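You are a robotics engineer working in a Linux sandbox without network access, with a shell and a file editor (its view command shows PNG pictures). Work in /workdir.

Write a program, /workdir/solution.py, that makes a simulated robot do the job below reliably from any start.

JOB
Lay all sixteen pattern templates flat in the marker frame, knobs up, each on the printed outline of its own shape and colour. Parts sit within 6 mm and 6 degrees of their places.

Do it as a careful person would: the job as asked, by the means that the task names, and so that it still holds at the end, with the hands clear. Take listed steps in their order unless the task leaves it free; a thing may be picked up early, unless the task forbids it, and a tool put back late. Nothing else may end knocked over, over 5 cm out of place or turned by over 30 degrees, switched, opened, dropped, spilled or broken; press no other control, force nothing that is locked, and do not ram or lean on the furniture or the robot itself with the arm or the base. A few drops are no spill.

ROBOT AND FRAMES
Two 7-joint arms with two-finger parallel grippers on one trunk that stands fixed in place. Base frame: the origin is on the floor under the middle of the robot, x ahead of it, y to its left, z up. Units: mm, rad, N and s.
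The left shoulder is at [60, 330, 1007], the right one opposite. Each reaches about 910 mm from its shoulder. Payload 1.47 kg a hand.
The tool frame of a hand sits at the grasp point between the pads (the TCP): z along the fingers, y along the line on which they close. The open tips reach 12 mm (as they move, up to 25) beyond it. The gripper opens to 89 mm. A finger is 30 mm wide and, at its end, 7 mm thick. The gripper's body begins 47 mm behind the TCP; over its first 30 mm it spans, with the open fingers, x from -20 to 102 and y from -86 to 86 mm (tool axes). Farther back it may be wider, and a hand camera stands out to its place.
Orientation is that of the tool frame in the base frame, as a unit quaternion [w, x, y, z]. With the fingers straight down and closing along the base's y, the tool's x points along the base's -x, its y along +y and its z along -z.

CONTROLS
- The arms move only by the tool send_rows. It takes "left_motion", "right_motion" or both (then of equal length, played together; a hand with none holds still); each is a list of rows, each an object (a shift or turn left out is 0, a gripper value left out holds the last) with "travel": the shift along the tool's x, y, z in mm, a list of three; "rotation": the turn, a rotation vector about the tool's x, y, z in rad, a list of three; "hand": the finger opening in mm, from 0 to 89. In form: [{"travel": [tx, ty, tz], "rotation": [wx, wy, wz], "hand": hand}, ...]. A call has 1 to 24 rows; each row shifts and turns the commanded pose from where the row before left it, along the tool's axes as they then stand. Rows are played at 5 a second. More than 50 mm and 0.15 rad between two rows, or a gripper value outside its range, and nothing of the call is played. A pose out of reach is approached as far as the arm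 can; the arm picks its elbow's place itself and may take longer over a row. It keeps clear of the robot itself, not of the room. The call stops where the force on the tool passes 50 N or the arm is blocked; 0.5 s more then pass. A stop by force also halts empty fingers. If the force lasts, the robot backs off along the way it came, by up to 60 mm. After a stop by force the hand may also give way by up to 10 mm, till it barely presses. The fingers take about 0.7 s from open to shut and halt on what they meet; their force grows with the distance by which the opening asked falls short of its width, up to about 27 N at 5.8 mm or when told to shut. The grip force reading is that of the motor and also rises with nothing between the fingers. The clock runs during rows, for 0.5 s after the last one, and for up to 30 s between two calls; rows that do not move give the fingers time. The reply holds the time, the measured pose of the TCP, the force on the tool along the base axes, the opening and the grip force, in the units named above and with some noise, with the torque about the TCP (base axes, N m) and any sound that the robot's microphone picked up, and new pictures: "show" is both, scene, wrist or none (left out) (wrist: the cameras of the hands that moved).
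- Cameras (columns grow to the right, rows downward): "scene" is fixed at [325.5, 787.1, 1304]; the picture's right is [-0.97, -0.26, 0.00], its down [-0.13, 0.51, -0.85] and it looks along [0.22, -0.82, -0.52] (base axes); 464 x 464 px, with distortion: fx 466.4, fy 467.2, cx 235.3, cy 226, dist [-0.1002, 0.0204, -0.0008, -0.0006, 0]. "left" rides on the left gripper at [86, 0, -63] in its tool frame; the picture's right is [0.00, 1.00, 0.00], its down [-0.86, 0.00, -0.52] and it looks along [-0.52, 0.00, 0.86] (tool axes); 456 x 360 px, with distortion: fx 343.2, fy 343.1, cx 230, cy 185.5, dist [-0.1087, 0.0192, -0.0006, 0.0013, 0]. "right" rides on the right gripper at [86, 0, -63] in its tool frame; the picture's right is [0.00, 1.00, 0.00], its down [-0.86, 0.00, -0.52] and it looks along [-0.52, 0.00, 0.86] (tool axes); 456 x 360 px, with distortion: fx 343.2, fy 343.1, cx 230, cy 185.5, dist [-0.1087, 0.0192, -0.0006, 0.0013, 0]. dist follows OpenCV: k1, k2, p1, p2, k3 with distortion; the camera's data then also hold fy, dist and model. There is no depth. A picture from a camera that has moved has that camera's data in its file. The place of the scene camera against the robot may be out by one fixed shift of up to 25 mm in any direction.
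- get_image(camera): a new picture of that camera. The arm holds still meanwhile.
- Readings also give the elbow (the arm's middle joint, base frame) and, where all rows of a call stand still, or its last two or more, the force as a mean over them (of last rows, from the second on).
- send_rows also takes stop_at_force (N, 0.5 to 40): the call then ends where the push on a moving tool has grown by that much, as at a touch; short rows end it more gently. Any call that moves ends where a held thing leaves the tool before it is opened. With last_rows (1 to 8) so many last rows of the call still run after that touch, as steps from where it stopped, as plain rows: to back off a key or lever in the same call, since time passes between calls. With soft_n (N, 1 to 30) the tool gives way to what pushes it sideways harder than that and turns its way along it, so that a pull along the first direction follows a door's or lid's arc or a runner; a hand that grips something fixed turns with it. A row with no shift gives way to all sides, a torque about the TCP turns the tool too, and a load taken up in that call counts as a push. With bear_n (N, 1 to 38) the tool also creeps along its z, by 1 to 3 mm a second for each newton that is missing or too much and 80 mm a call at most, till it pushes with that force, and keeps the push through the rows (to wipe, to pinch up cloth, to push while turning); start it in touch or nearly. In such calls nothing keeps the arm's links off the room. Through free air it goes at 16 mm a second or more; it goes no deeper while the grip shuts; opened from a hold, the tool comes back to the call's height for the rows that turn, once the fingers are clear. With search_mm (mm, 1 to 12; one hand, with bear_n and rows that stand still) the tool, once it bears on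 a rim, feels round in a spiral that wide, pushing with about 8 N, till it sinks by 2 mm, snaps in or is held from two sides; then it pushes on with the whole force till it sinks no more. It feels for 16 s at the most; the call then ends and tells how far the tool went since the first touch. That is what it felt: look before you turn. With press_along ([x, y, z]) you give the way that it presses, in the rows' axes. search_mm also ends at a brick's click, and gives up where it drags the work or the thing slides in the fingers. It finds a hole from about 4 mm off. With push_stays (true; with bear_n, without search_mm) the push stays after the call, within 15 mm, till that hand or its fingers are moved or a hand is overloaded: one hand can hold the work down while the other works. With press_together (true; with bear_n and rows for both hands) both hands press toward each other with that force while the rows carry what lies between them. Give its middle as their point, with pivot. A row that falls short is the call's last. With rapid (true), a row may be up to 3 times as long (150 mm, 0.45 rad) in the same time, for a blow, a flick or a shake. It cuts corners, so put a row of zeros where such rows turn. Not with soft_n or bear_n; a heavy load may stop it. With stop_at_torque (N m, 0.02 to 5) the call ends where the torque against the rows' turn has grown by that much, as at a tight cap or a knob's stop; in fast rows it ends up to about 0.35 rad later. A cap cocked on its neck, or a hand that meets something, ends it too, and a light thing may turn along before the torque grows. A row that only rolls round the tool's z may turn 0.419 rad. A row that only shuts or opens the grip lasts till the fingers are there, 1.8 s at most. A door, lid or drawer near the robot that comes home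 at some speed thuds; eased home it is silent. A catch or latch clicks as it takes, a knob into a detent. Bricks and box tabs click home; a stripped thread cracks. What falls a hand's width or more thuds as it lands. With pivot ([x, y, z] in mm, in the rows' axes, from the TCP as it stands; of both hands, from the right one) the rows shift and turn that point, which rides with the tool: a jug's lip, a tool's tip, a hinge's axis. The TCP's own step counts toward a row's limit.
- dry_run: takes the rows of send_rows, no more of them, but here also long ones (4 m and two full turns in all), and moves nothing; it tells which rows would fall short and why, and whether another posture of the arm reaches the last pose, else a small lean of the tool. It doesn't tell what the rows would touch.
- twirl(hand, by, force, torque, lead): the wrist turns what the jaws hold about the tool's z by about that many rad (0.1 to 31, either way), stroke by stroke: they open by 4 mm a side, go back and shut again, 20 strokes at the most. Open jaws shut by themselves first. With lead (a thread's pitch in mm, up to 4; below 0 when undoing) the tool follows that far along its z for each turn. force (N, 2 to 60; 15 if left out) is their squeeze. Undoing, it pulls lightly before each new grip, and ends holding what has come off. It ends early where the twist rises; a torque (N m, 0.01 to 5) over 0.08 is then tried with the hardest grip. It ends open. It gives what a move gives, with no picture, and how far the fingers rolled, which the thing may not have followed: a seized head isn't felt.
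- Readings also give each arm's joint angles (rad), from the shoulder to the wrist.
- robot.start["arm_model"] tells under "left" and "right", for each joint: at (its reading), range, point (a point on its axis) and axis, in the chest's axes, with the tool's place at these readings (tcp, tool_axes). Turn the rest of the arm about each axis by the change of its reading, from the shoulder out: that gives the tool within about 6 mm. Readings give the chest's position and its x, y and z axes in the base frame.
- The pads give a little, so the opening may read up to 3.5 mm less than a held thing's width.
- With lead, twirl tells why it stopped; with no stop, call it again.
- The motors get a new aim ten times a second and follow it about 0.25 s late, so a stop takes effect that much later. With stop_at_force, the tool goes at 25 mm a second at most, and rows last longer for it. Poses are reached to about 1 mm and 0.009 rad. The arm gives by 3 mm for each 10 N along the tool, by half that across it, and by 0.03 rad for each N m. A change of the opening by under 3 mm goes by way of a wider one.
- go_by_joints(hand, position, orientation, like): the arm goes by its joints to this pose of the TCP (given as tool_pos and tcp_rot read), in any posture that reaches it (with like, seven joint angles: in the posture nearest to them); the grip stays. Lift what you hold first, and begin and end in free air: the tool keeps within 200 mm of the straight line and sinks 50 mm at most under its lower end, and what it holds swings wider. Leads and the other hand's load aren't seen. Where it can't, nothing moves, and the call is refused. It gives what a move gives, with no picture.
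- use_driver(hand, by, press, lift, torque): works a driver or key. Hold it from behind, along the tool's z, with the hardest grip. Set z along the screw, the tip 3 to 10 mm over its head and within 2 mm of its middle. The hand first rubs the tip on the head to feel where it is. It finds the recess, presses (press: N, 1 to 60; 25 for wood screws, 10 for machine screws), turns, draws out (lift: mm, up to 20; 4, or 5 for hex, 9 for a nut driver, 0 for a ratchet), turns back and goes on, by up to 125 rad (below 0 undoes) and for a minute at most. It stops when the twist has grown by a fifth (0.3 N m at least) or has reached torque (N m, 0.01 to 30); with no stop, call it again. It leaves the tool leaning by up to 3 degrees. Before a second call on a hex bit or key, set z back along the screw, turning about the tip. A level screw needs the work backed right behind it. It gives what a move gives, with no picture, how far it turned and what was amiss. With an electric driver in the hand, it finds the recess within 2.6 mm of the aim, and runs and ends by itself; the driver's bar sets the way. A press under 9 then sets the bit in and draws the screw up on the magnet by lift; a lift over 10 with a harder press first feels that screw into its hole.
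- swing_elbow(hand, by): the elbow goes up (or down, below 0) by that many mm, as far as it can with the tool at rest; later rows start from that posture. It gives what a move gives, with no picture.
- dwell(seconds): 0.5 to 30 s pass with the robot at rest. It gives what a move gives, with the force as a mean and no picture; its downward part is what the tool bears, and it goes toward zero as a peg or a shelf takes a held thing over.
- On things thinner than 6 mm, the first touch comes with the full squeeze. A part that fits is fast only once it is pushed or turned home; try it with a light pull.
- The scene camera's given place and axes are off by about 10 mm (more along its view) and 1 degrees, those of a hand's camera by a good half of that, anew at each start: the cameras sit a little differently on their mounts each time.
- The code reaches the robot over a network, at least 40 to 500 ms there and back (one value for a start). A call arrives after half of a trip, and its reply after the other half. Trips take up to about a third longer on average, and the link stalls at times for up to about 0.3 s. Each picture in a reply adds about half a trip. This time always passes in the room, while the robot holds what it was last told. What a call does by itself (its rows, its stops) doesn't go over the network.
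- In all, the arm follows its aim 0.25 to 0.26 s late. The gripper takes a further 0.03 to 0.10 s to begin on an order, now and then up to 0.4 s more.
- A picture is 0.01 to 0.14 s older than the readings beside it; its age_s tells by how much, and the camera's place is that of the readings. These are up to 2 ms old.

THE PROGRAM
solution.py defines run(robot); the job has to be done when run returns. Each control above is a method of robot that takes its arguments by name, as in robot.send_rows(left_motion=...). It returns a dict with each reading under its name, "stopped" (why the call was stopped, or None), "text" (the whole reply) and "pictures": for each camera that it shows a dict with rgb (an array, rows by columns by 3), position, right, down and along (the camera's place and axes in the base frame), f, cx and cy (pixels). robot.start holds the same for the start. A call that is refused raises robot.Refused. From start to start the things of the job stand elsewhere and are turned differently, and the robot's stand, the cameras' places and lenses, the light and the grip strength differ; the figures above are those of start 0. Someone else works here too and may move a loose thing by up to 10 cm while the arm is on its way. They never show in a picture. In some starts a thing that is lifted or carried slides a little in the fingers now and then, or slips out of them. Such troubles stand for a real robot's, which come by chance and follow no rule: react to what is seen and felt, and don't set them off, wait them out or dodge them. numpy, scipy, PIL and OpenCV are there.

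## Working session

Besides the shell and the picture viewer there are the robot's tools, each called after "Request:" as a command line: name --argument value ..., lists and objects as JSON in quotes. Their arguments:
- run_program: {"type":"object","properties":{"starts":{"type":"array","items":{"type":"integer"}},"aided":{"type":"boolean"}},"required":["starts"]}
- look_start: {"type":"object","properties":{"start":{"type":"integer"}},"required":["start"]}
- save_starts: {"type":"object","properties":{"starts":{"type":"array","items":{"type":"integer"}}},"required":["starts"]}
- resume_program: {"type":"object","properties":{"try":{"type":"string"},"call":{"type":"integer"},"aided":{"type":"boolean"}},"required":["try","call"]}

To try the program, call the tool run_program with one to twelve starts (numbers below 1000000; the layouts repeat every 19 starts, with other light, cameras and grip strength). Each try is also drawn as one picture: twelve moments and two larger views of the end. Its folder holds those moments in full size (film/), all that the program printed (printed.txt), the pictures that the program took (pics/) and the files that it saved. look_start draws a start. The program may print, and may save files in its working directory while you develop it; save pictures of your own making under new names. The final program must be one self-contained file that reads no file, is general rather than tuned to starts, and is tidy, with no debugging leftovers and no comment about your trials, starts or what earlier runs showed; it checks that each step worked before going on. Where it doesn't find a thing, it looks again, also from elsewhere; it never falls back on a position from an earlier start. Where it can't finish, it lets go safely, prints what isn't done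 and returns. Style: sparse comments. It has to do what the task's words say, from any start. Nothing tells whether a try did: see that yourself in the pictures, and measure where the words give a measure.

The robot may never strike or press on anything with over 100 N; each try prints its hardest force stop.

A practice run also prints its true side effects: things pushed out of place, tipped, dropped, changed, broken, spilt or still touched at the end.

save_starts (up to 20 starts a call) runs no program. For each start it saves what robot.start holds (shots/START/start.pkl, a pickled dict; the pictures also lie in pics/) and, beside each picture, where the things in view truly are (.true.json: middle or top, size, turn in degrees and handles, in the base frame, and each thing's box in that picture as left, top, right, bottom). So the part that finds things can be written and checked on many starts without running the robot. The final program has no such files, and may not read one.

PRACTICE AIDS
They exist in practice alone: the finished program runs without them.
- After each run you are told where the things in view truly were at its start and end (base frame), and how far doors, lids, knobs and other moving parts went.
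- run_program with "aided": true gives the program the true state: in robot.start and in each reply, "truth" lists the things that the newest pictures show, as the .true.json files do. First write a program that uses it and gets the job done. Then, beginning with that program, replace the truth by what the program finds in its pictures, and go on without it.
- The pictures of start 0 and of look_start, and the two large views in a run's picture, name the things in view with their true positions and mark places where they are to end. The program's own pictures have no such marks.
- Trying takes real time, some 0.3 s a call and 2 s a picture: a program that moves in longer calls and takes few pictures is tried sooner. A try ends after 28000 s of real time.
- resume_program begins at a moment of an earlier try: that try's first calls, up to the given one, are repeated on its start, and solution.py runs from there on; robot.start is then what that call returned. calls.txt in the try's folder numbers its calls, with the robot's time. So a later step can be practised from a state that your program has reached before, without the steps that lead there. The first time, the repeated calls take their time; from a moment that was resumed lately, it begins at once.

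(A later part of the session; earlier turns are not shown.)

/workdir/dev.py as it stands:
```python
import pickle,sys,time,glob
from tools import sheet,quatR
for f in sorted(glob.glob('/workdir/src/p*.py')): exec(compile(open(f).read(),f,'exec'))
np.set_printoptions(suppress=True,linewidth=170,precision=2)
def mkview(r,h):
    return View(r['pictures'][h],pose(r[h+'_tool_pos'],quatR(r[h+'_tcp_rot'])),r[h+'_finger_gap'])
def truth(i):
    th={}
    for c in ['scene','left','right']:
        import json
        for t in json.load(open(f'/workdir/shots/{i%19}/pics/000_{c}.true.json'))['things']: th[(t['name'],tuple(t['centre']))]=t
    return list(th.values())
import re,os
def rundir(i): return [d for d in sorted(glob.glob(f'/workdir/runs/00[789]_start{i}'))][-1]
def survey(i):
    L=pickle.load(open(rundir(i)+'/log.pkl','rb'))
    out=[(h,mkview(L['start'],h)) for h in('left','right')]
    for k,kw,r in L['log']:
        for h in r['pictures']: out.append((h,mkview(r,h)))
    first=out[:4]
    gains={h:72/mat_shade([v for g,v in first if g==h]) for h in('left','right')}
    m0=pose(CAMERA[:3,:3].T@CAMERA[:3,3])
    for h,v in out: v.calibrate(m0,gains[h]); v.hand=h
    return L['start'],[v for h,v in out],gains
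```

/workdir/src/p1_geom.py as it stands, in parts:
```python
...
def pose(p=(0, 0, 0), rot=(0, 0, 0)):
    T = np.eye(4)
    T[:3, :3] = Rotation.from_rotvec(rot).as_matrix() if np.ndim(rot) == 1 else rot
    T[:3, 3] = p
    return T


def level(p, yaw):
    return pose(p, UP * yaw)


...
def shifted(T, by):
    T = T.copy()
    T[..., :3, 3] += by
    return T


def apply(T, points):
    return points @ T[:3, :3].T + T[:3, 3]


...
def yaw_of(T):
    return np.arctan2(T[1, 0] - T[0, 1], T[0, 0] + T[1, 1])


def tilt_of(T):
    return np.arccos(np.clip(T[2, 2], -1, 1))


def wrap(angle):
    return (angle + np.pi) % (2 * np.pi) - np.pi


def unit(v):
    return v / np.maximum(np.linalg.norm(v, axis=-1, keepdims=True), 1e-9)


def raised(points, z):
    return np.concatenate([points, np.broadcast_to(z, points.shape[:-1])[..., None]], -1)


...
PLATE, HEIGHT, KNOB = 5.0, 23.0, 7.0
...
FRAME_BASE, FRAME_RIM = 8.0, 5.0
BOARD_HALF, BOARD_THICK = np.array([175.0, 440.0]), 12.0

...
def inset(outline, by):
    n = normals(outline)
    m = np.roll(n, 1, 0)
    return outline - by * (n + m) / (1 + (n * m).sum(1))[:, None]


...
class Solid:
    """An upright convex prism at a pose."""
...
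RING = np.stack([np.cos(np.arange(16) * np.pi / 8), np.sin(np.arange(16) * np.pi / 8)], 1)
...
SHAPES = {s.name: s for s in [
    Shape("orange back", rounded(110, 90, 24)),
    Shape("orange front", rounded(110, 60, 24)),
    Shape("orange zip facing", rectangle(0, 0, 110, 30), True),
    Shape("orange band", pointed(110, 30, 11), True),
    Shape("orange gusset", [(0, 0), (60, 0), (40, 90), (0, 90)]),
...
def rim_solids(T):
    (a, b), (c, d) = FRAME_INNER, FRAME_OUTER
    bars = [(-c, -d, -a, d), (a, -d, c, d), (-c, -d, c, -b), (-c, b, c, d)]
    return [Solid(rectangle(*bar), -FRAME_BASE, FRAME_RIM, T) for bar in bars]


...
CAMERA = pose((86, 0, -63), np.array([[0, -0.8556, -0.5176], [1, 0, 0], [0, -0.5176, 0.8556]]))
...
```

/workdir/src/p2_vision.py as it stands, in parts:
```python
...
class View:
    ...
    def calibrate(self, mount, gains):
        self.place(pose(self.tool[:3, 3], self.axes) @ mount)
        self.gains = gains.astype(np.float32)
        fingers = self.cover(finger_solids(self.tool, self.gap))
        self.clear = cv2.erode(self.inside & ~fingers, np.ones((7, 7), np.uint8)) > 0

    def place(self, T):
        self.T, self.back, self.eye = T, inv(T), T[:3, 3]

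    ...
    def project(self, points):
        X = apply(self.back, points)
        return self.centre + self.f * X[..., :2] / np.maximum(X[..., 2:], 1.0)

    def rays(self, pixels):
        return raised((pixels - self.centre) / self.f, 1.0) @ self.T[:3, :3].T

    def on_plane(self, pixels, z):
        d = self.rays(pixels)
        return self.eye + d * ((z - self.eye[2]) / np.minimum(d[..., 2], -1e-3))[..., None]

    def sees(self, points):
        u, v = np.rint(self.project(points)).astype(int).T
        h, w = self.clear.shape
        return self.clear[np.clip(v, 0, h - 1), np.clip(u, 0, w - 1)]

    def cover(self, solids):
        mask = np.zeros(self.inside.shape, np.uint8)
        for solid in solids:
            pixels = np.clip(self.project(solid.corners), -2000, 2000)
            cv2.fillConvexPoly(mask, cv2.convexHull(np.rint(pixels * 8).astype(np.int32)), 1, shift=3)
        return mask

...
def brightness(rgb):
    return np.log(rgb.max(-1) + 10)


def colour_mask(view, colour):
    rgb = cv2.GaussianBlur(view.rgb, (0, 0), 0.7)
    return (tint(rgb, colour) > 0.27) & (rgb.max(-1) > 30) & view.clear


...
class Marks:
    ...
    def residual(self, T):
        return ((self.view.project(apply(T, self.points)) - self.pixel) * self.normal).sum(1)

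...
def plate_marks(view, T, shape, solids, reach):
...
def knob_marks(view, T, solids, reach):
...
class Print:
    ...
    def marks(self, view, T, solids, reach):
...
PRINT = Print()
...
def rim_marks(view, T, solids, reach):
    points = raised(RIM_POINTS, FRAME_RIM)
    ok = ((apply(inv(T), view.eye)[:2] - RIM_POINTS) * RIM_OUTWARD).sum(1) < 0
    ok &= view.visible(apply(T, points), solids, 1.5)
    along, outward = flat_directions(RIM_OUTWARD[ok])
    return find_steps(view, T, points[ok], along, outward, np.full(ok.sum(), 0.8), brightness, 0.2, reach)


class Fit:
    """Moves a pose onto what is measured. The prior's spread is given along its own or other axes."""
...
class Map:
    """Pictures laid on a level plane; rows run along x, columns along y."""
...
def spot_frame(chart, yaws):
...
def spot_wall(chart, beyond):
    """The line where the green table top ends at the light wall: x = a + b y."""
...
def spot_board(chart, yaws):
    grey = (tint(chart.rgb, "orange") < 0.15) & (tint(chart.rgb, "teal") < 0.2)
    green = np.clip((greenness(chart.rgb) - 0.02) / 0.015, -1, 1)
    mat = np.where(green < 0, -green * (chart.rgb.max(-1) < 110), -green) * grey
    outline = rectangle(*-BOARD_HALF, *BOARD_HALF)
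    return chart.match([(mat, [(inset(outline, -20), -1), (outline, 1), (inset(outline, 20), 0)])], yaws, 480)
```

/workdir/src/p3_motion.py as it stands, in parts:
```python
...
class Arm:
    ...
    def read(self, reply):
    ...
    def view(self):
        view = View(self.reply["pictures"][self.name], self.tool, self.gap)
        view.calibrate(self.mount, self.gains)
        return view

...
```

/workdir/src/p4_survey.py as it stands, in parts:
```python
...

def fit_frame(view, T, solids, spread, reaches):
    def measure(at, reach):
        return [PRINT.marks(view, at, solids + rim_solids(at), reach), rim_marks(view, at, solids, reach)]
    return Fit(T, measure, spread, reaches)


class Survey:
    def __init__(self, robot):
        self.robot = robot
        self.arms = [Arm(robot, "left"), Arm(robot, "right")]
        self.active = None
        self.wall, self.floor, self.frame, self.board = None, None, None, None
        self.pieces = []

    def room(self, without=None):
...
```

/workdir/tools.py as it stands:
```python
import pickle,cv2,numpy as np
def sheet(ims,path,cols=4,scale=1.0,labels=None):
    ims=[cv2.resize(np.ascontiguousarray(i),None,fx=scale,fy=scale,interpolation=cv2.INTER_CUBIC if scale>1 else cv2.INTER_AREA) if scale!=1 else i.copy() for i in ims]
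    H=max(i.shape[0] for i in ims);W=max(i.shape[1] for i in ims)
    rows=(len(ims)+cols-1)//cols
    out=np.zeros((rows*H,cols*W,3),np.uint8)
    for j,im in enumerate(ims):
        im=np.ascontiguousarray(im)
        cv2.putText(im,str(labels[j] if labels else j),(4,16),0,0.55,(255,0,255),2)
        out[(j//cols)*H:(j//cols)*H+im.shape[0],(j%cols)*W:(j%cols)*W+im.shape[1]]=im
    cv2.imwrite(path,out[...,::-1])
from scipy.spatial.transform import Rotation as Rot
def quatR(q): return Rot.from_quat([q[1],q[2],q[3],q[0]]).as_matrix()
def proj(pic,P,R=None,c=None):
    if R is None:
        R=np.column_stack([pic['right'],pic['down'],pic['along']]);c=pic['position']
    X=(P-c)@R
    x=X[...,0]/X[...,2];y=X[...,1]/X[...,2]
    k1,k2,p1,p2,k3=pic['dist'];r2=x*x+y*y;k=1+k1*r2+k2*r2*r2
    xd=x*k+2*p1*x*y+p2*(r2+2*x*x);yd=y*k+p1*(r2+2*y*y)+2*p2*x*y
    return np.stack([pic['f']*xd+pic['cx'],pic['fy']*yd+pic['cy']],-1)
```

```bash
cd /workdir; cat >> src/p2_vision.py <<'E'


# ---------------------------------------------------------------- the frame

def fit_frame(view, T, solids, spread, reaches):
    def measure(at, reach):
        return [PRINT.marks(view, at, solids + rim_solids(at), reach), rim_marks(view, at, solids, reach)]
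    return Fit(T, measure, spread, reaches)


def fit_mounts(groups, frame):
    """The frame's pose and each camera's mount from fits of the frame in groups of pictures."""
    def unpack(x):
        return (level(frame[:3, 3] + x[:3], yaw_of(frame) + x[3] / 200),
                [pose(CAMERA[:3, :3].T @ CAMERA[:3, 3] + m[:3], m[3:] / 200) for m in x[4:].reshape(-1, 6)])

    def residuals(x):
        T, mounts = unpack(x)
        parts = []
        for fits, mount in zip(groups, mounts):
            for fit in fits:
                lines = fit.marks[0]
                lines.view.place(pose(lines.view.tool[:3, 3], lines.view.axes) @ mount)
                parts.append(lines.residual(T))
        return np.concatenate(parts + [x[4:] / 10])

    result = least_squares(residuals, np.zeros(4 + 6 * len(groups)), loss="soft_l1", f_scale=0.5, diff_step=None)
    return (*unpack(result.x), np.percentile(abs(result.fun), 80))
E
python - <<'E'
s=open('/workdir/src/p4_survey.py').read()
a=s.index('def fit_frame'); b=s.index('class Survey')
open('/workdir/src/p4_survey.py','w').write(s[:a]+s[b:])
E
cat > t2.py <<'E'
from dev import *
for i in map(int,sys.argv[1:]):
    st,V,gains=survey(i)
    s,p,yaw=spot_frame(Map(V[:4],760,5),np.radians(np.arange(-180,180,4)))
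    F=level((*p,760),yaw)
    tr=truth(i)[0]
    t=time.time();G={'left':[],'right':[]}
    for j,v in enumerate(V):
        if j<4 or np.linalg.norm(v.eye-F[:3,3])>280: continue
        G[v.hand].append(fit_frame(v,F,[],(20,20,12,0.03,0.03,0.1),(16,10,5,2.5)))
    F,M,res=fit_mounts(list(G.values()),F)
    M=dict(zip(G,M))
    e=[]
    for v in V: v.calibrate(M[v.hand],gains[v.hand])
    for j,v in enumerate(V):
        f=fit_frame(v,F,[],(5,5,0.01,0.0001,0.0001,0.03),(4,2.5))
        if f.found>150: e.append(np.r_[(f.T[:3,3]-F[:3,3])[:2],np.degrees(wrap(yaw_of(f.T)-yaw_of(F))),j])
    e=np.array(e)
    print(i,round(time.time()-t,1),F[:3,3],np.degrees(yaw_of(F)).round(1),tr['centre'],tr['yaw'],round(res,2),'rms',np.sqrt((e[2:,:3]**2).mean(0)),'max',abs(e[2:,:3]).max(0),e[:2,:2].ravel())
    pickle.dump((F,M),open(f'cal/{i}.pkl','wb'))
E
mkdir -p cal; python t2.py $(seq 0 18)
```

```text
0 1.9 [603.66 -64.58 760.06] -91.0 [604.0, -65.0, 758.0] -91.0 0.22 rms [0.22 0.23 0.02] max [0.6  0.62 0.04] [-0.09  0.22 -0.4  -0.1 ]
1 1.8 [504.29 -21.5  760.26] -91.0 [504.0, -22.0, 758.0] -91.0 0.24 rms [0.15 0.14 0.03] max [0.32 0.36 0.08] [ 0.26 -0.05 -0.17 -0.1 ]
2 1.5 [ 614.22 -153.77  760.27] -89.7 [614.0, -154.0, 758.0] -90.0 0.2 rms [0.08 0.17 0.02] max [0.21 0.59 0.03] [-0.29 -0.25 -0.45 -0.16]
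3 1.7 [511.34  -4.99 760.07] -88.6 [511.0, -5.0, 758.0] -89.0 0.25 rms [0.16 0.12 0.03] max [0.35 0.37 0.1 ] [-0.59 -0.45  0.07 -0.01]
4 1.5 [614.55 -32.5  760.04] -93.2 [615.0, -32.0, 758.0] -93.0 0.29 rms [0.15 0.19 0.03] max [0.39 0.61 0.05] [-0.1  -0.16 -0.51 -0.52]
5 1.6 [ 659.55 -125.62  760.25] -3.9 [660.0, -125.0, 758.0] -4.0 0.21 rms [0.19 0.14 0.02] max [0.47 0.38 0.04] [ 0.18 -0.18 -0.31 -0.58]
6 1.7 [560.05  -0.32 760.22] 176.9 [560.0, 0.0, 758.0] 177.0 0.22 rms [0.23 0.27 0.03] max [0.52 0.69 0.06] [ 0.45 -0.11 -0.78 -0.29]
7 1.9 [663.54  12.08 759.86] 7.1 [664.0, 12.0, 758.0] 7.0 0.26 rms [0.11 0.17 0.03] max [0.2  0.41 0.06] [-0.15 -0.44 -0.07 -0.07]
8 1.6 [677.43 -72.66 760.03] -91.3 [678.0, -73.0, 758.0] -91.0 0.22 rms [0.18 0.21 0.03] max [0.43 0.53 0.08] [-0.95  0.42 -0.79 -0.48]
9 1.8 [499.35  18.53 760.02] -89.2 [499.0, 18.0, 758.0] -89.0 0.27 rms [0.16 0.37 0.03] max [0.47 0.87 0.09] [ 0.04  0.27 -0.07  0.14]
10 1.8 [553.07 -24.88 760.  ] -89.1 [553.0, -25.0, 758.0] -89.0 0.23 rms [0.21 0.43 0.03] max [0.7  0.89 0.09] [ 0.18  0.28 -0.01  0.1 ]
11 1.8 [506.01 -12.07 759.96] -91.1 [506.0, -12.0, 758.0] -91.0 0.27 rms [0.22 0.2  0.03] max [0.48 0.42 0.05] [ 0.03  0.13  0.18 -0.34]
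12 1.7 [503.87  -9.28 760.07] -90.7 [504.0, -9.0, 758.0] -91.0 0.25 rms [0.27 0.28 0.02] max [0.72 0.74 0.05] [-0.16 -0.51 -0.09 -0.57]
13 1.8 [500.73  -8.8  760.14] -90.2 [501.0, -9.0, 758.0] -90.0 0.28 rms [0.21 0.29 0.03] max [0.48 0.76 0.07] [ 0.27  0.1  -0.25  0.15]
14 1.8 [603.     1.12 759.96] -90.5 [603.0, 1.0, 758.0] -91.0 0.24 rms [0.28 0.21 0.03] max [0.77 0.54 0.07] [ 0.22 -0.15 -0.16  0.23]
15 1.7 [566.51 -36.35 760.24] -91.2 [567.0, -36.0, 758.0] -91.0 0.24 rms [0.17 0.17 0.03] max [0.44 0.38 0.08] [-0.38  0.11 -0.4   0.12]
16 1.7 [515.36  -3.96 760.01] -92.8 [515.0, -4.0, 758.0] -93.0 0.25 rms [0.48 0.22 0.03] max [1.15 0.52 0.06] [ 0.48 -0.33 -0.58 -0.18]
17 1.8 [508.15 -16.82 760.12] -89.9 [508.0, -17.0, 758.0] -90.0 0.22 rms [0.21 0.12 0.03] max [0.51 0.3  0.07] [ 0.01 -0.11 -0.24  0.03]
18 1.8 [661.23 -68.93 759.96] 4.3 [661.0, -69.0, 758.0] 4.0 0.23 rms [0.37 0.28 0.03] max [1.33 0.8  0.11] [ 0.11 -0.19 -0.24 -0.71]
```

```bash
cd /workdir; cat >> dev.py <<'E'
def calibrated(i):
    st,V,gains=survey(i)
    F,M=pickle.load(open(f'/workdir/cal/{i}.pkl','rb'))
    for v in V: v.calibrate(M[v.hand],gains[v.hand])
    return st,V,F
E
python - <<'E'
from dev import *
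ims=[]
for i in (2,9):
    st,V,F=calibrated(i)
    m=Map(V,752,1,low=(280,-700),high=(900,620))
    ims.append(np.clip(m.rgb,0,255).astype(np.uint8)[::-1,::-1])
sheet(ims,'v/a.png',1)
E
```

```text
(no output)
```

View /workdir/v/a.png

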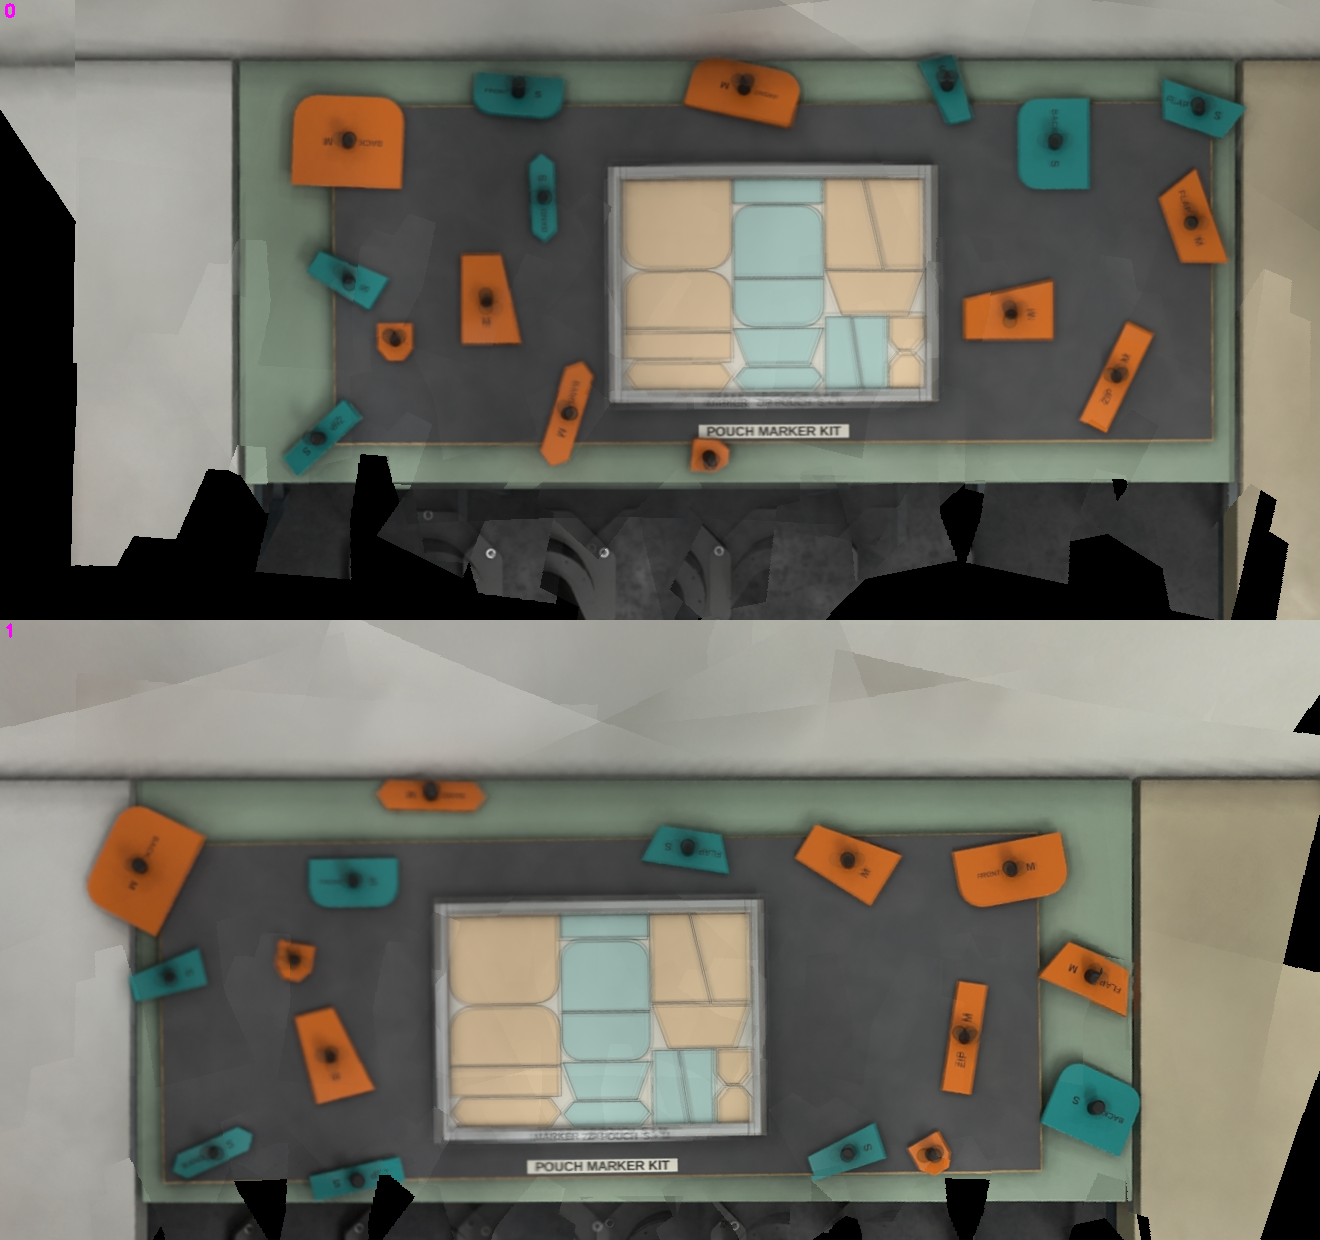

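```bash
cd /workdir; sed -i 's/np.array(\[175.0, 440.0\])/np.array([170.0, 440.0])/' src/p1_geom.py
cat > src/p2b_detect.py <<'E'


# ---------------------------------------------------------------- finding templates

class Piece:
    def __init__(self, shape, T):
        self.shape, self.T, self.slot = shape, T, None

    def solids(self):
        return self.shape.solids(self.T)


def solids_of(pieces):
    return [solid for piece in pieces for solid in piece.solids()]


class Patches:
    """A picture's patches of one colour: the knobs on them and the distance from their borders."""

    def __init__(self, view, colour, z):
        self.view = view
        mask = colour_mask(view, colour).astype(np.uint8)
        size = KNOB * view.f / np.linalg.norm(view.on_plane(view.centre, z) - view.eye)
        light = brightness(view.rgb)
        spot = cv2.GaussianBlur(light, (0, 0), 1.5 * size) - cv2.GaussianBlur(light, (0, 0), 0.6 * size)
        peaks = (spot == cv2.dilate(spot, disc(size))) & (spot > 0.17) & view.clear & (mask == 0)
        peaks &= cv2.GaussianBlur(mask.astype(np.float32), (0, 0), 1.3 * size) > 0.3
        self.knobs = np.argwhere(peaks)[:, ::-1].astype(float)
        self.strengths = spot[peaks]
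        mask = cv2.morphologyEx(mask, cv2.MORPH_OPEN, disc(1))
        outer = cv2.findContours(mask, cv2.RETR_EXTERNAL, cv2.CHAIN_APPROX_SIMPLE)[0]
        cv2.drawContours(mask, outer, -1, 1, -1)
        border = (mask > cv2.erode(mask, disc(1))) & (cv2.erode(view.clear.astype(np.uint8), disc(2)) > 0)
        distance = cv2.distanceTransform((~border).astype(np.uint8), cv2.DIST_L2, 3)
        self.distance = np.where(view.clear, np.where(mask > 0, -distance, distance), np.nan).astype(np.float32)

    def misfit(self, points):
        """How far (mm, capped) points of an outline lie off the border; a neighbour may continue the patch."""
        flat = points.reshape(-1, 3)
        u, v = np.rint(self.view.project(flat)).astype(int).T
        h, w = self.distance.shape
        d = self.distance[np.clip(v, 0, h - 1), np.clip(u, 0, w - 1)]
        d = d * np.linalg.norm(flat[0] - self.view.eye) / self.view.f
        return np.where(d < 0, np.minimum(-d, 5), np.minimum(d, 8)).reshape(points.shape[:-1])


def disc(radius):
    size = 2 * int(round(radius)) + 1
    return cv2.getStructuringElement(cv2.MORPH_ELLIPSE, (size, size))


def outline_misfit(shape, poses, patches):
    points = raised(shape.rim[::max(1, len(shape.rim) // 36)], PLATE - 1)
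    points = points @ poses[:, :3, :3].transpose(0, 2, 1) + poses[:, None, :3, 3]
    misfit = np.concatenate([p.misfit(points) for p in patches], 1)
    return (np.nansum(misfit, 1) + 3.0 * 8) / (np.isfinite(misfit).sum(1) + 8)


def fit_piece(shape, T, views, solids, spread, reaches):
    def measure(at, reach):
        return [m for view in views for m in (plate_marks(view, at, shape, solids, reach),
                                              knob_marks(view, at, solids, reach))]
    return Fit(T, measure, spread, reaches)


def best_views(views, point, count):
    """The pictures that show a place's surroundings best."""
    around = point + raised(np.vstack([RING[::2] * 18, RING[::2] * 50]), 0.0)
    merit = [view.sees(around).mean() ** 2 * view.sees(point[None])[0] * unit(view.eye - point)[2] ** 2
             / np.linalg.norm(view.eye - point) for view in views]
    return [views[i] for i in np.argsort(merit)[::-1][:count] if merit[i] > 0]


TILTS = [np.zeros(3)] + [raised(d * angle, 0.0) for angle, step in ((0.3, 2), (0.6, 2)) for d in RING[::step]]
TURNS = np.array([pose(rot=tilt) @ level((0, 0, 0), yaw) @ pose((0, 0, -(PLATE + HEIGHT) / 2))
                  for tilt in TILTS for yaw in np.radians(np.arange(0, 360, 8))])


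def identify(view, pixel, colour, patches, solids, table):
    """The template whose knob shows at a pixel, with its misfit."""
    knobs = [view.on_plane(pixel, table + height) for height in (14, 20, 26, 34)]
    views = best_views(list(patches), knobs[2], 4)
    near = [patches[v][colour] for v in views]
    guesses = []
    for shape in SHAPES.values():
        if shape.colour == colour:
            poses = np.concatenate([shifted(TURNS, knob) for knob in knobs])
            misfit = outline_misfit(shape, poses, near) + 0.6 * np.arccos(np.clip(poses[:, 2, 2], -1, 1))
            for _ in range(3):
                best = poses[misfit.argmin()]
                guesses.append((misfit.min(), shape, best))
                alike = np.cos(yaw_of(best) - np.arctan2(poses[:, 1, 0] - poses[:, 0, 1], poses[:, 0, 0] + poses[:, 1, 1]))
                misfit[(alike > 0.85) & (poses[:, :3, 2] @ best[:3, 2] > 0.9)] = 99
    guesses.sort(key=lambda guess: guess[0])
    found = []
    for misfit, shape, T in guesses[:7]:
        if misfit < min(guesses[0][0] + 0.9, 4.0):
            fit = fit_piece(shape, T, views, solids, (8, 8, 6, 0.3, 0.3, 0.3), (7, 4, 2.5, 2))
            found.append((outline_misfit(shape, fit.T[None], near)[0] + 3 * (1 - fit.share), Piece(shape, fit.T), fit))
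    return min(found, key=lambda f: f[0], default=(99, None, None))


def find_pieces(views, known, solids, table, wanted):
    """Templates in the pictures beside the known ones; wanted tells whether a place is of interest."""
    patches = {view: {colour: Patches(view, colour, table + 26) for colour in ("orange", "teal")} for view in views}
    knobs = [(unit(view.rays(pixel))[2] - 0.5 * strength, view, pixel, colour)
             for view in views for colour, p in patches[view].items() for pixel, strength in zip(p.knobs, p.strengths)]
    found, failed = [], []
    for _, view, pixel, colour in sorted(knobs, key=lambda knob: knob[0]):
        place = view.on_plane(pixel, table + 24)
        explained = view.cover([Solid(inset(p.shape.outline, -5), -2, HEIGHT, p.T) for p in known + found
                                if np.linalg.norm(p.T[:2, 3] - place[:2]) < 100])
        if explained[int(pixel[1]), int(pixel[0])] or not wanted(place):
            continue
        if sum(np.linalg.norm(place - other) < 12 for other in failed) < 3:
            misfit, piece, fit = identify(view, pixel, colour, patches, solids + solids_of(known + found), table)
            if misfit < 2.6:
                piece.misfit, piece.fit = misfit, fit
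                found.append(piece)
            else:
                failed.append(place)
                DEBUG and print("failed", place, misfit, piece and piece.shape.name)
    return found
DEBUG = False
E
cat > t3.py <<'E'
from dev import *
import dev
dev.DEBUG=len(sys.argv)<4
for i in map(int,sys.argv[1:]):
    st,V,F=calibrated(i)
    t=time.time()
    m=Map(V,752,2)
    b=spot_board(m,np.radians(np.arange(-5,5.1,0.5)));w=spot_wall(Map(V,740,1.5),F[0,3]+110)
    t1=time.time()
    P=find_pieces(V,[],rim_solids(F),740,lambda p:p[0]<w[1]+20 and abs(p[1]-b[1][1])<600 and p[0]>w[1]-470)
    print(i,'board',round(b[0]),b[1]-F[:2,3],np.degrees(b[2]).round(1),'wall',np.round(w,3),'n',len(P),round(t1-t,1),round(time.time()-t1,1))
    tr=truth(i)[1:]
    for p in P:
        c=apply(p.T,np.array([0,0,11.5]))
        k=min(tr,key=lambda k:np.linalg.norm(np.array(k['centre'])-c))
        d=np.linalg.norm(np.array(k['centre'])-c)
        bad=d>12 or not k['name'].startswith(p.shape.name) or abs(np.degrees(tilt_of(p.T))-k['tilt'])>2 or p.misfit>1.7
        if dev.DEBUG or bad: print('   ',p.shape.name,p.T[:3,3],'yaw',np.degrees(yaw_of(p.T)).round(1),'tilt',np.degrees(tilt_of(p.T)).round(1),'mis',round(p.misfit,2),round(p.fit.share,2),'|',(k['name'][:-9],k['yaw'],k['tilt']) if d<12 else '')
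    pickle.dump((b,w,[(p.shape.name,p.T) for p in P]),open(f'cal/p{i}.pkl','wb'))
E
python t3.py 0 9
```

```text
failed [ 429.49 -136.92  764.  ] 4.076154236281312 orange tab
failed [ 428.87 -147.81  764.  ] 3.2900049846723975 orange tab
failed [ 433.18 -140.96  764.  ] 4.073263367499068 orange tab
failed [681.85 168.29 764.  ] 99 None
failed [ 451.37 -125.14  764.  ] 99 None
0 board 63285 [12.34 -1.42] -1.0 wall [ 34.37 845.     0.  ] n 15 2.5 6.4
    orange gusset [ 546.58 -355.42  751.51] yaw 12.6 tilt 1.2 mis 0.82 1.0 | ('orange gusset', 13.0, 0)
    orange back [727.81 299.52 752.11] yaw 179.1 tilt 0.3 mis 0.91 1.0 | ('orange back', -1.0, 0)
    orange flap [ 494.69 -552.01  738.76] yaw -179.8 tilt 0.6 mis 0.88 0.98 | ('orange flap', 0.0, 0)
    orange band [441.31  35.65 747.95] yaw 95.5 tilt 27.7 mis 1.07 0.99 | ('orange band', -85.0, 27)
    orange front [ 645.75 -452.28  751.67] yaw -93.9 tilt 0.6 mis 0.89 1.0 | ('orange front', 86.0, 0)
    orange gusset [628.48 168.15 752.09] yaw -93.6 tilt 0.2 mis 0.77 1.0 | ('orange gusset', -94.0, 0)
    orange zip facing [ 505.71 -494.68  751.88] yaw 176.2 tilt 2.6 mis 1.46 0.96 | ('orange zip facing', 176.0, 0)
    orange tab [782.46 207.68 751.75] yaw -152.4 tilt 0.3 mis 0.98 1.0 | ('orange tab', 28.0, 0)
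    teal back [ 758.89 -493.36  751.99] yaw 1.2 tilt 1.0 mis 0.79 0.96 | ('teal back', -179.0, 0)
    teal front [809.49   2.81 745.31] yaw 87.2 tilt 15.8 mis 1.12 1.0 | ('teal front', -93.0, 16)
    teal flap [ 652.46 -303.38  751.84] yaw 88.9 tilt 0.5 mis 1.07 0.96 | ('teal flap', -91.0, 0)
    teal gusset [ 793.5  -414.2   748.31] yaw 65.6 tilt 13.2 mis 1.46 1.0 | ('teal gusset', 66.0, 13)
    teal gusset [616.63 391.09 746.99] yaw 56.5 tilt 15.7 mis 1.15 1.0 | ('teal gusset', 56.0, 16)
    teal band [489.16 208.74 751.08] yaw 158.9 tilt 0.4 mis 1.98 0.88 | ('teal band', -21.0, 0)
    teal zip facing [468.33 333.17 751.75] yaw 7.2 tilt 1.2 mis 1.88 0.96 | ('teal zip facing', -173.0, 0)
failed [695.17 432.32 764.  ] 99 None
9 board 66315 [12.65  1.47] 0.5 wall [ 31.14 744.5    0.  ] n 16 2.7 4.8
    orange front [ 648.28 -391.88  751.51] yaw 100.6 tilt 0.5 mis 1.17 0.96 | ('orange front', -80.0, 0)
    orange gusset [ 656.51 -228.82  751.62] yaw -32.1 tilt 0.2 mis 0.72 1.0 | ('orange gusset', -32.0, 0)
    orange back [651.61 476.2  748.95] yaw -27.6 tilt 9.3 mis 1.07 0.97 | ('orange back', 153.0, 10)
    orange gusset [461.41 288.16 752.86] yaw -75.6 tilt 1.0 mis 0.79 0.99 | ('orange gusset', -76.0, 0)
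    orange tab [ 365.1  -311.55  751.39] yaw 119.7 tilt 0.5 mis 2.0 0.95 | 
    orange flap [ 543.17 -470.86  744.85] yaw -112.4 tilt 7.8 mis 0.92 0.99 | ('orange flap', 67.0, 8)
    teal back [ 411.2  -473.99  744.02] yaw -113.1 tilt 7.8 mis 0.96 0.95 | ('teal back', 67.0, 7)
    orange zip facing [ 480.56 -344.49  751.43] yaw -8.6 tilt 0.8 mis 0.66 0.99 | ('orange zip facing', -9.0, 0)
    teal front [636.7  265.72 752.59] yaw 90.7 tilt 0.5 mis 0.57 1.0 | ('teal front', -89.0, 0)
    teal flap [668.54 -68.48 751.83] yaw -98.6 tilt 0.5 mis 0.77 0.96 | ('teal flap', 81.0, 0)
    teal gusset [ 365.67 -229.11  751.47] yaw 18.0 tilt 0.2 mis 1.85 0.93 | ('teal gusset', 18.0, 0)
    orange band [726.81 188.71 739.48] yaw -91.4 tilt 0.2 mis 0.69 1.0 | ('orange band', 89.0, 0)
    teal gusset [542.32 449.32 751.9 ] yaw 13.7 tilt 1.2 mis 0.91 0.98 | ('teal gusset', 14.0, 0)
    orange tab [558.43 324.4  752.66] yaw 81.3 tilt 0.7 mis 1.13 0.95 | ('orange tab', -99.0, 0)
    teal zip facing [340.28 263.93 745.49] yaw -77.3 tilt 2.0 mis 1.18 0.98 | ('teal zip facing', 103.0, 0)
    teal band [367.04 406.04 752.11] yaw 114.2 tilt 0.6 mis 1.63 0.97 | ('teal band', -66.0, 0)
```

```bash
cd /workdir; sed -i 's/bad=d>12 or not/zt=k["foot_top_z"][0]; zz=apply(p.T,raised(p.shape.outline,0.))[:,2].min()\n        bad=(d<12 and abs(zz-zt)>2.5) or d<12 and not/; s/ or abs(np.degrees(tilt_of(p.T))-k\[.tilt.\])>2 or p.misfit>1.7/ or d<12 and abs(np.degrees(tilt_of(p.T))-k["tilt"])>3 or p.misfit>2.0/; s/k\[.yaw.\],k\[.tilt.\]) if/k["yaw"],k["tilt"],zt) if/' t3.py; python t3.py $(seq 0 18)
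```

```text
0 board 63285 [12.34 -1.42] -1.0 wall [ 34.37 845.     0.  ] n 15 2.6 6.4
1 board 64182 [11.71 -0.5 ] -1.0 wall [ 33.58 744.5    0.  ] n 16 2.7 4.9
2 board 62878 [11.78 -0.23] 0.0 wall [ 32.48 845.     0.  ] n 16 2.4 4.8
3 board 67222 [10.66  0.99] 1.5 wall [ 32.36 744.5    0.  ] n 16 2.5 5.2
4 board 62142 [-90.55   8.5 ] -0.5 wall [ 26.58 744.5    0.  ] n 16 2.4 4.6
5 board 63121 [-45.55  29.62] 1.0 wall [ 33.39 845.     0.  ] n 15 2.5 6.2
6 board 50724 [-54.05  -5.68] -0.5 wall [ 32.88 744.5    0.  ] n 15 2.7 4.2
    teal flap [ 531.2  -188.64  751.45] yaw -119.3 tilt 0.5 mis 2.19 0.88 | ('teal flap', 61.0, 0, 752.0)
    orange band [355.51 226.61 752.01] yaw 136.9 tilt 3.1 mis 1.42 0.94 | ('orange band', 137.0, 0, 752.0)
7 board 61658 [-41.54   5.92] -1.0 wall [ 30.09 843.5    0.  ] n 14 2.5 5.4
8 board 71869 [10.57  0.66] -1.5 wall [ 33.15 894.5    0.  ] n 16 2.7 5.7
    teal gusset [ 853.84 -407.56  749.16] yaw -20.2 tilt 28.7 mis 2.16 0.96 | ('teal gusset', -23.0, 30, 734.0)
9 board 66315 [12.65  1.47] 0.5 wall [ 31.14 744.5    0.  ] n 16 3.0 5.0
    teal zip facing [340.28 263.93 745.49] yaw -77.3 tilt 2.0 mis 1.18 0.98 | ('teal zip facing', 103.0, 0, 752.0)
10 board 59618 [10.93 -1.12] 1.0 wall [ 31.08 794.     0.  ] n 14 2.6 5.5
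11 board 64955 [11.99 -1.93] -1.0 wall [ 32.1 744.5   0. ] n 16 2.6 4.7
    teal gusset [ 349.85 -350.81  747.42] yaw 58.1 tilt 0.5 mis 0.89 0.96 | ('teal gusset', 58.0, 0, 752.0)
    teal zip facing [397.06 360.07 751.4 ] yaw 89.0 tilt 0.7 mis 2.15 0.98 | ('teal zip facing', -91.0, 0, 752.0)
12 board 68976 [12.13 -0.72] -1.0 wall [ 33.74 744.5    0.  ] n 16 2.5 5.6
    teal zip facing [382.85 408.4  750.96] yaw -92.6 tilt 0.4 mis 2.45 1.0 | ('teal zip facing', -93.0, 0, 752.0)
13 board 65504 [11.27  0.8 ] -0.5 wall [ 34.51 744.5    0.  ] n 16 2.5 5.0
    orange tab [333.33 -36.05 746.96] yaw 91.7 tilt 20.0 mis 2.59 0.8 | 
14 board 74461 [11.   -1.12] -0.5 wall [ 32.04 845.     0.  ] n 16 2.6 5.6
15 board 64071 [11.49 -1.65] -1.0 wall [ 27.27 794.     0.  ] n 16 2.7 5.4
16 board 62850 [12.64 -0.04] -3.0 wall [ 30.85 744.5    0.  ] n 15 2.6 4.5
    teal gusset [ 353.43 -353.08  742.74] yaw -127.4 tilt 2.0 mis 1.3 1.0 | ('teal gusset', -128.0, 0, 752.0)
17 board 70998 [11.85  0.82] 0.0 wall [ 29.43 744.5    0.  ] n 16 2.8 4.9
18 board 62053 [  8.77 -47.07] 0.0 wall [ 28.8 894.5   0. ] n 16 2.6 4.8
```

```bash
cd /workdir; tail -n 12 runs/005_start9/printed.txt | cut -c1-220; cat > t4.py <<'E'
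from dev import *
ims=[]
for i in map(int,sys.argv[1:]):
    st,V,F=calibrated(i)
    b,w,P=pickle.load(open(f'cal/p{i}.pkl','rb'))
    lo=np.array([w[1]-480,b[1][1]-620]);c=1.8
    m=Map(V,752,c,low=lo,high=lo+(510,1240))
    im=np.ascontiguousarray(np.clip(m.rgb,0,255).astype(np.uint8))
    for n,T in P:
        q=(apply(T,raised(SHAPES[n].outline,5.))[:,:2]-lo)/c
        cv2.polylines(im,[np.rint(q[:,::-1]).astype(np.int32)],True,(255,255,255),1)
    ims.append(im[::-1,::-1])
sheet(ims,'v/a.png',2,labels=sys.argv[1:])
E
python t4.py 0 5 6 7 10 16
```

```text
   like [-0.14  0.06  0.    2.47  1.36  1.5  -2.54]
15 m t 34.8 p [ 429.9 -142.9  954.4] err [-0.1  -0.01  0.03] [0.    0.006 0.001] q [-0.15  0.06  0.01  2.47  1.36  1.51 -2.53] F [-0.05, 0.0, 0.08] gap 29.6 0.1 
16 m t 37.0 p [ 450.1   60.3 1019.9] err [ 0.1  0.3 -0.1] [ 0.    -0.002  0.001] q [ 0.38 -0.01  0.22  1.9   0.    1.25  0.69] F [-0.03, -0.21, -0.22] gap 88.7 0.1 
18 m t 41.1 p [ 449.8   59.9 1019.9] err [-0.2 -0.1 -0.1] [-0.001 -0.001 -0.001] q [ 0.38 -0.01  0.22  1.9   0.    1.25 -0.88] F [-0.28, 0.07, -0.12] gap 88.7 0.0 
20 m t 43.9 p [ 449.9   59.9 1019.9] err [-0.1 -0.1 -0.1] [-0.001 -0.001  0.002] q [ 0.38 -0.01  0.22  1.9   0.    1.25 -0.88] F [-0.2, 0.14, -0.09] gap 24.4 0.0 
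22 J t 47.7 p [ 379.4 -450.  1000.1] err [-0.6  0.   0.1] [0.002 0.    0.004] q [-0.37 -0.46  0.01  2.38  0.01  1.22 -0.37] F [0.1, -0.2, 0.2] gap 29.6 0.1 
   like [-0.36 -0.46  0.    2.38  0.    1.22 -0.36]
23 m t 49.4 p [ 449.9   59.9 1019.9] err [-0.1 -0.1 -0.1] [-0.001 -0.001  0.002] q [ 0.38 -0.01  0.22  1.9   0.    1.25 -0.88] F [0.16, -0.09, -0.05] gap 0.0 20.0 
24 J t 53.1 p [659.7 180.7 879.9] err [-0.3  0.7 -0.1] [ 0.    -0.002  0.003] q [ 0.44  0.73 -0.    2.22  0.46 -1.13 -0.09] F [-0.3, 0.1, -0.5] gap 0.0 20.2 
   like [ 0.43  0.73  0.    2.22  0.46 -1.13 -0.09]
25 m t 56.7 p [722.4 180.3 880.3] err [-67.6   0.3   0.3] [ 0.    -0.004  0.003] q [ 0.41  0.82 -0.04  1.99  0.44 -1.   -0.12] F [-1.4, 0.8, -0.4] gap 0.0 19.9 stopped in row 7 (left hand): the force on the tool changed 
26 m t 58.0 p [660.3 180.2 880.4] err [0.3 0.2 0.4] [ 0.    -0.004  0.   ] q [ 0.44  0.73 -0.01  2.22  0.46 -1.13 -0.09] F [-0.5, -0.5, 0.3] gap 0.0 20.3 
```

View /workdir/v/a.png

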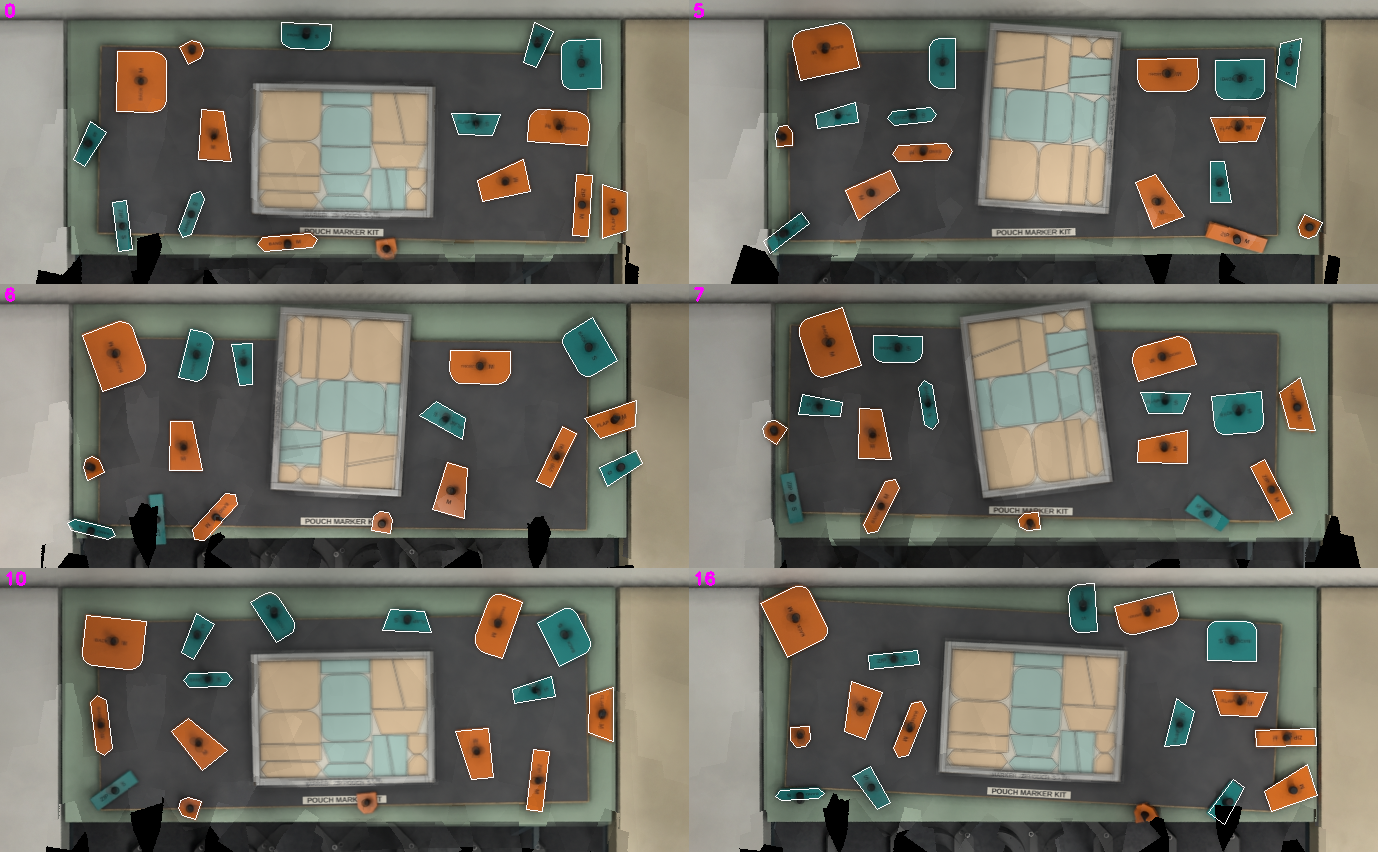

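```bash
cd /workdir; cat > t5.py <<'E'
from dev import *
ims=[]
for i,p,col in ((7,(489,451,755),'teal'),(7,(457,-295,755),'teal'),(5,(444,-462,755),'orange'),(10,(424,387,755),'teal'),(10,(400,-60,755),'orange'),(0,(432,-140,750),'orange')):
    st,V,F=calibrated(i);p=np.array(p,float)
    for v in (best_views(V,p,4)+[None]*4)[:4]:
        if v is None: ims+= [np.zeros((360,180,3),np.uint8)];continue
        P=Patches(v,col,766);u,w=np.rint(v.project(p)).astype(int)
        a=np.clip(v.rgb,0,255).astype(np.uint8);b=a.copy()
        b[abs(P.distance)<0.1]=255;b[~v.clear]//=3
        for k in P.knobs.astype(int): b[k[1]-1:k[1]+2,k[0]-1:k[0]+2]=(255,0,0)
        cut=lambda x:cv2.resize(cv2.copyMakeBorder(x,60,60,60,60,0)[w:w+120,u:u+120],None,fx=1.5,fy=1.5)
        ims.append(np.vstack([cut(a),cut(b)]))
sheet(ims,'v/a.png',8)
E
python t5.py
```

```text
(no output)
```

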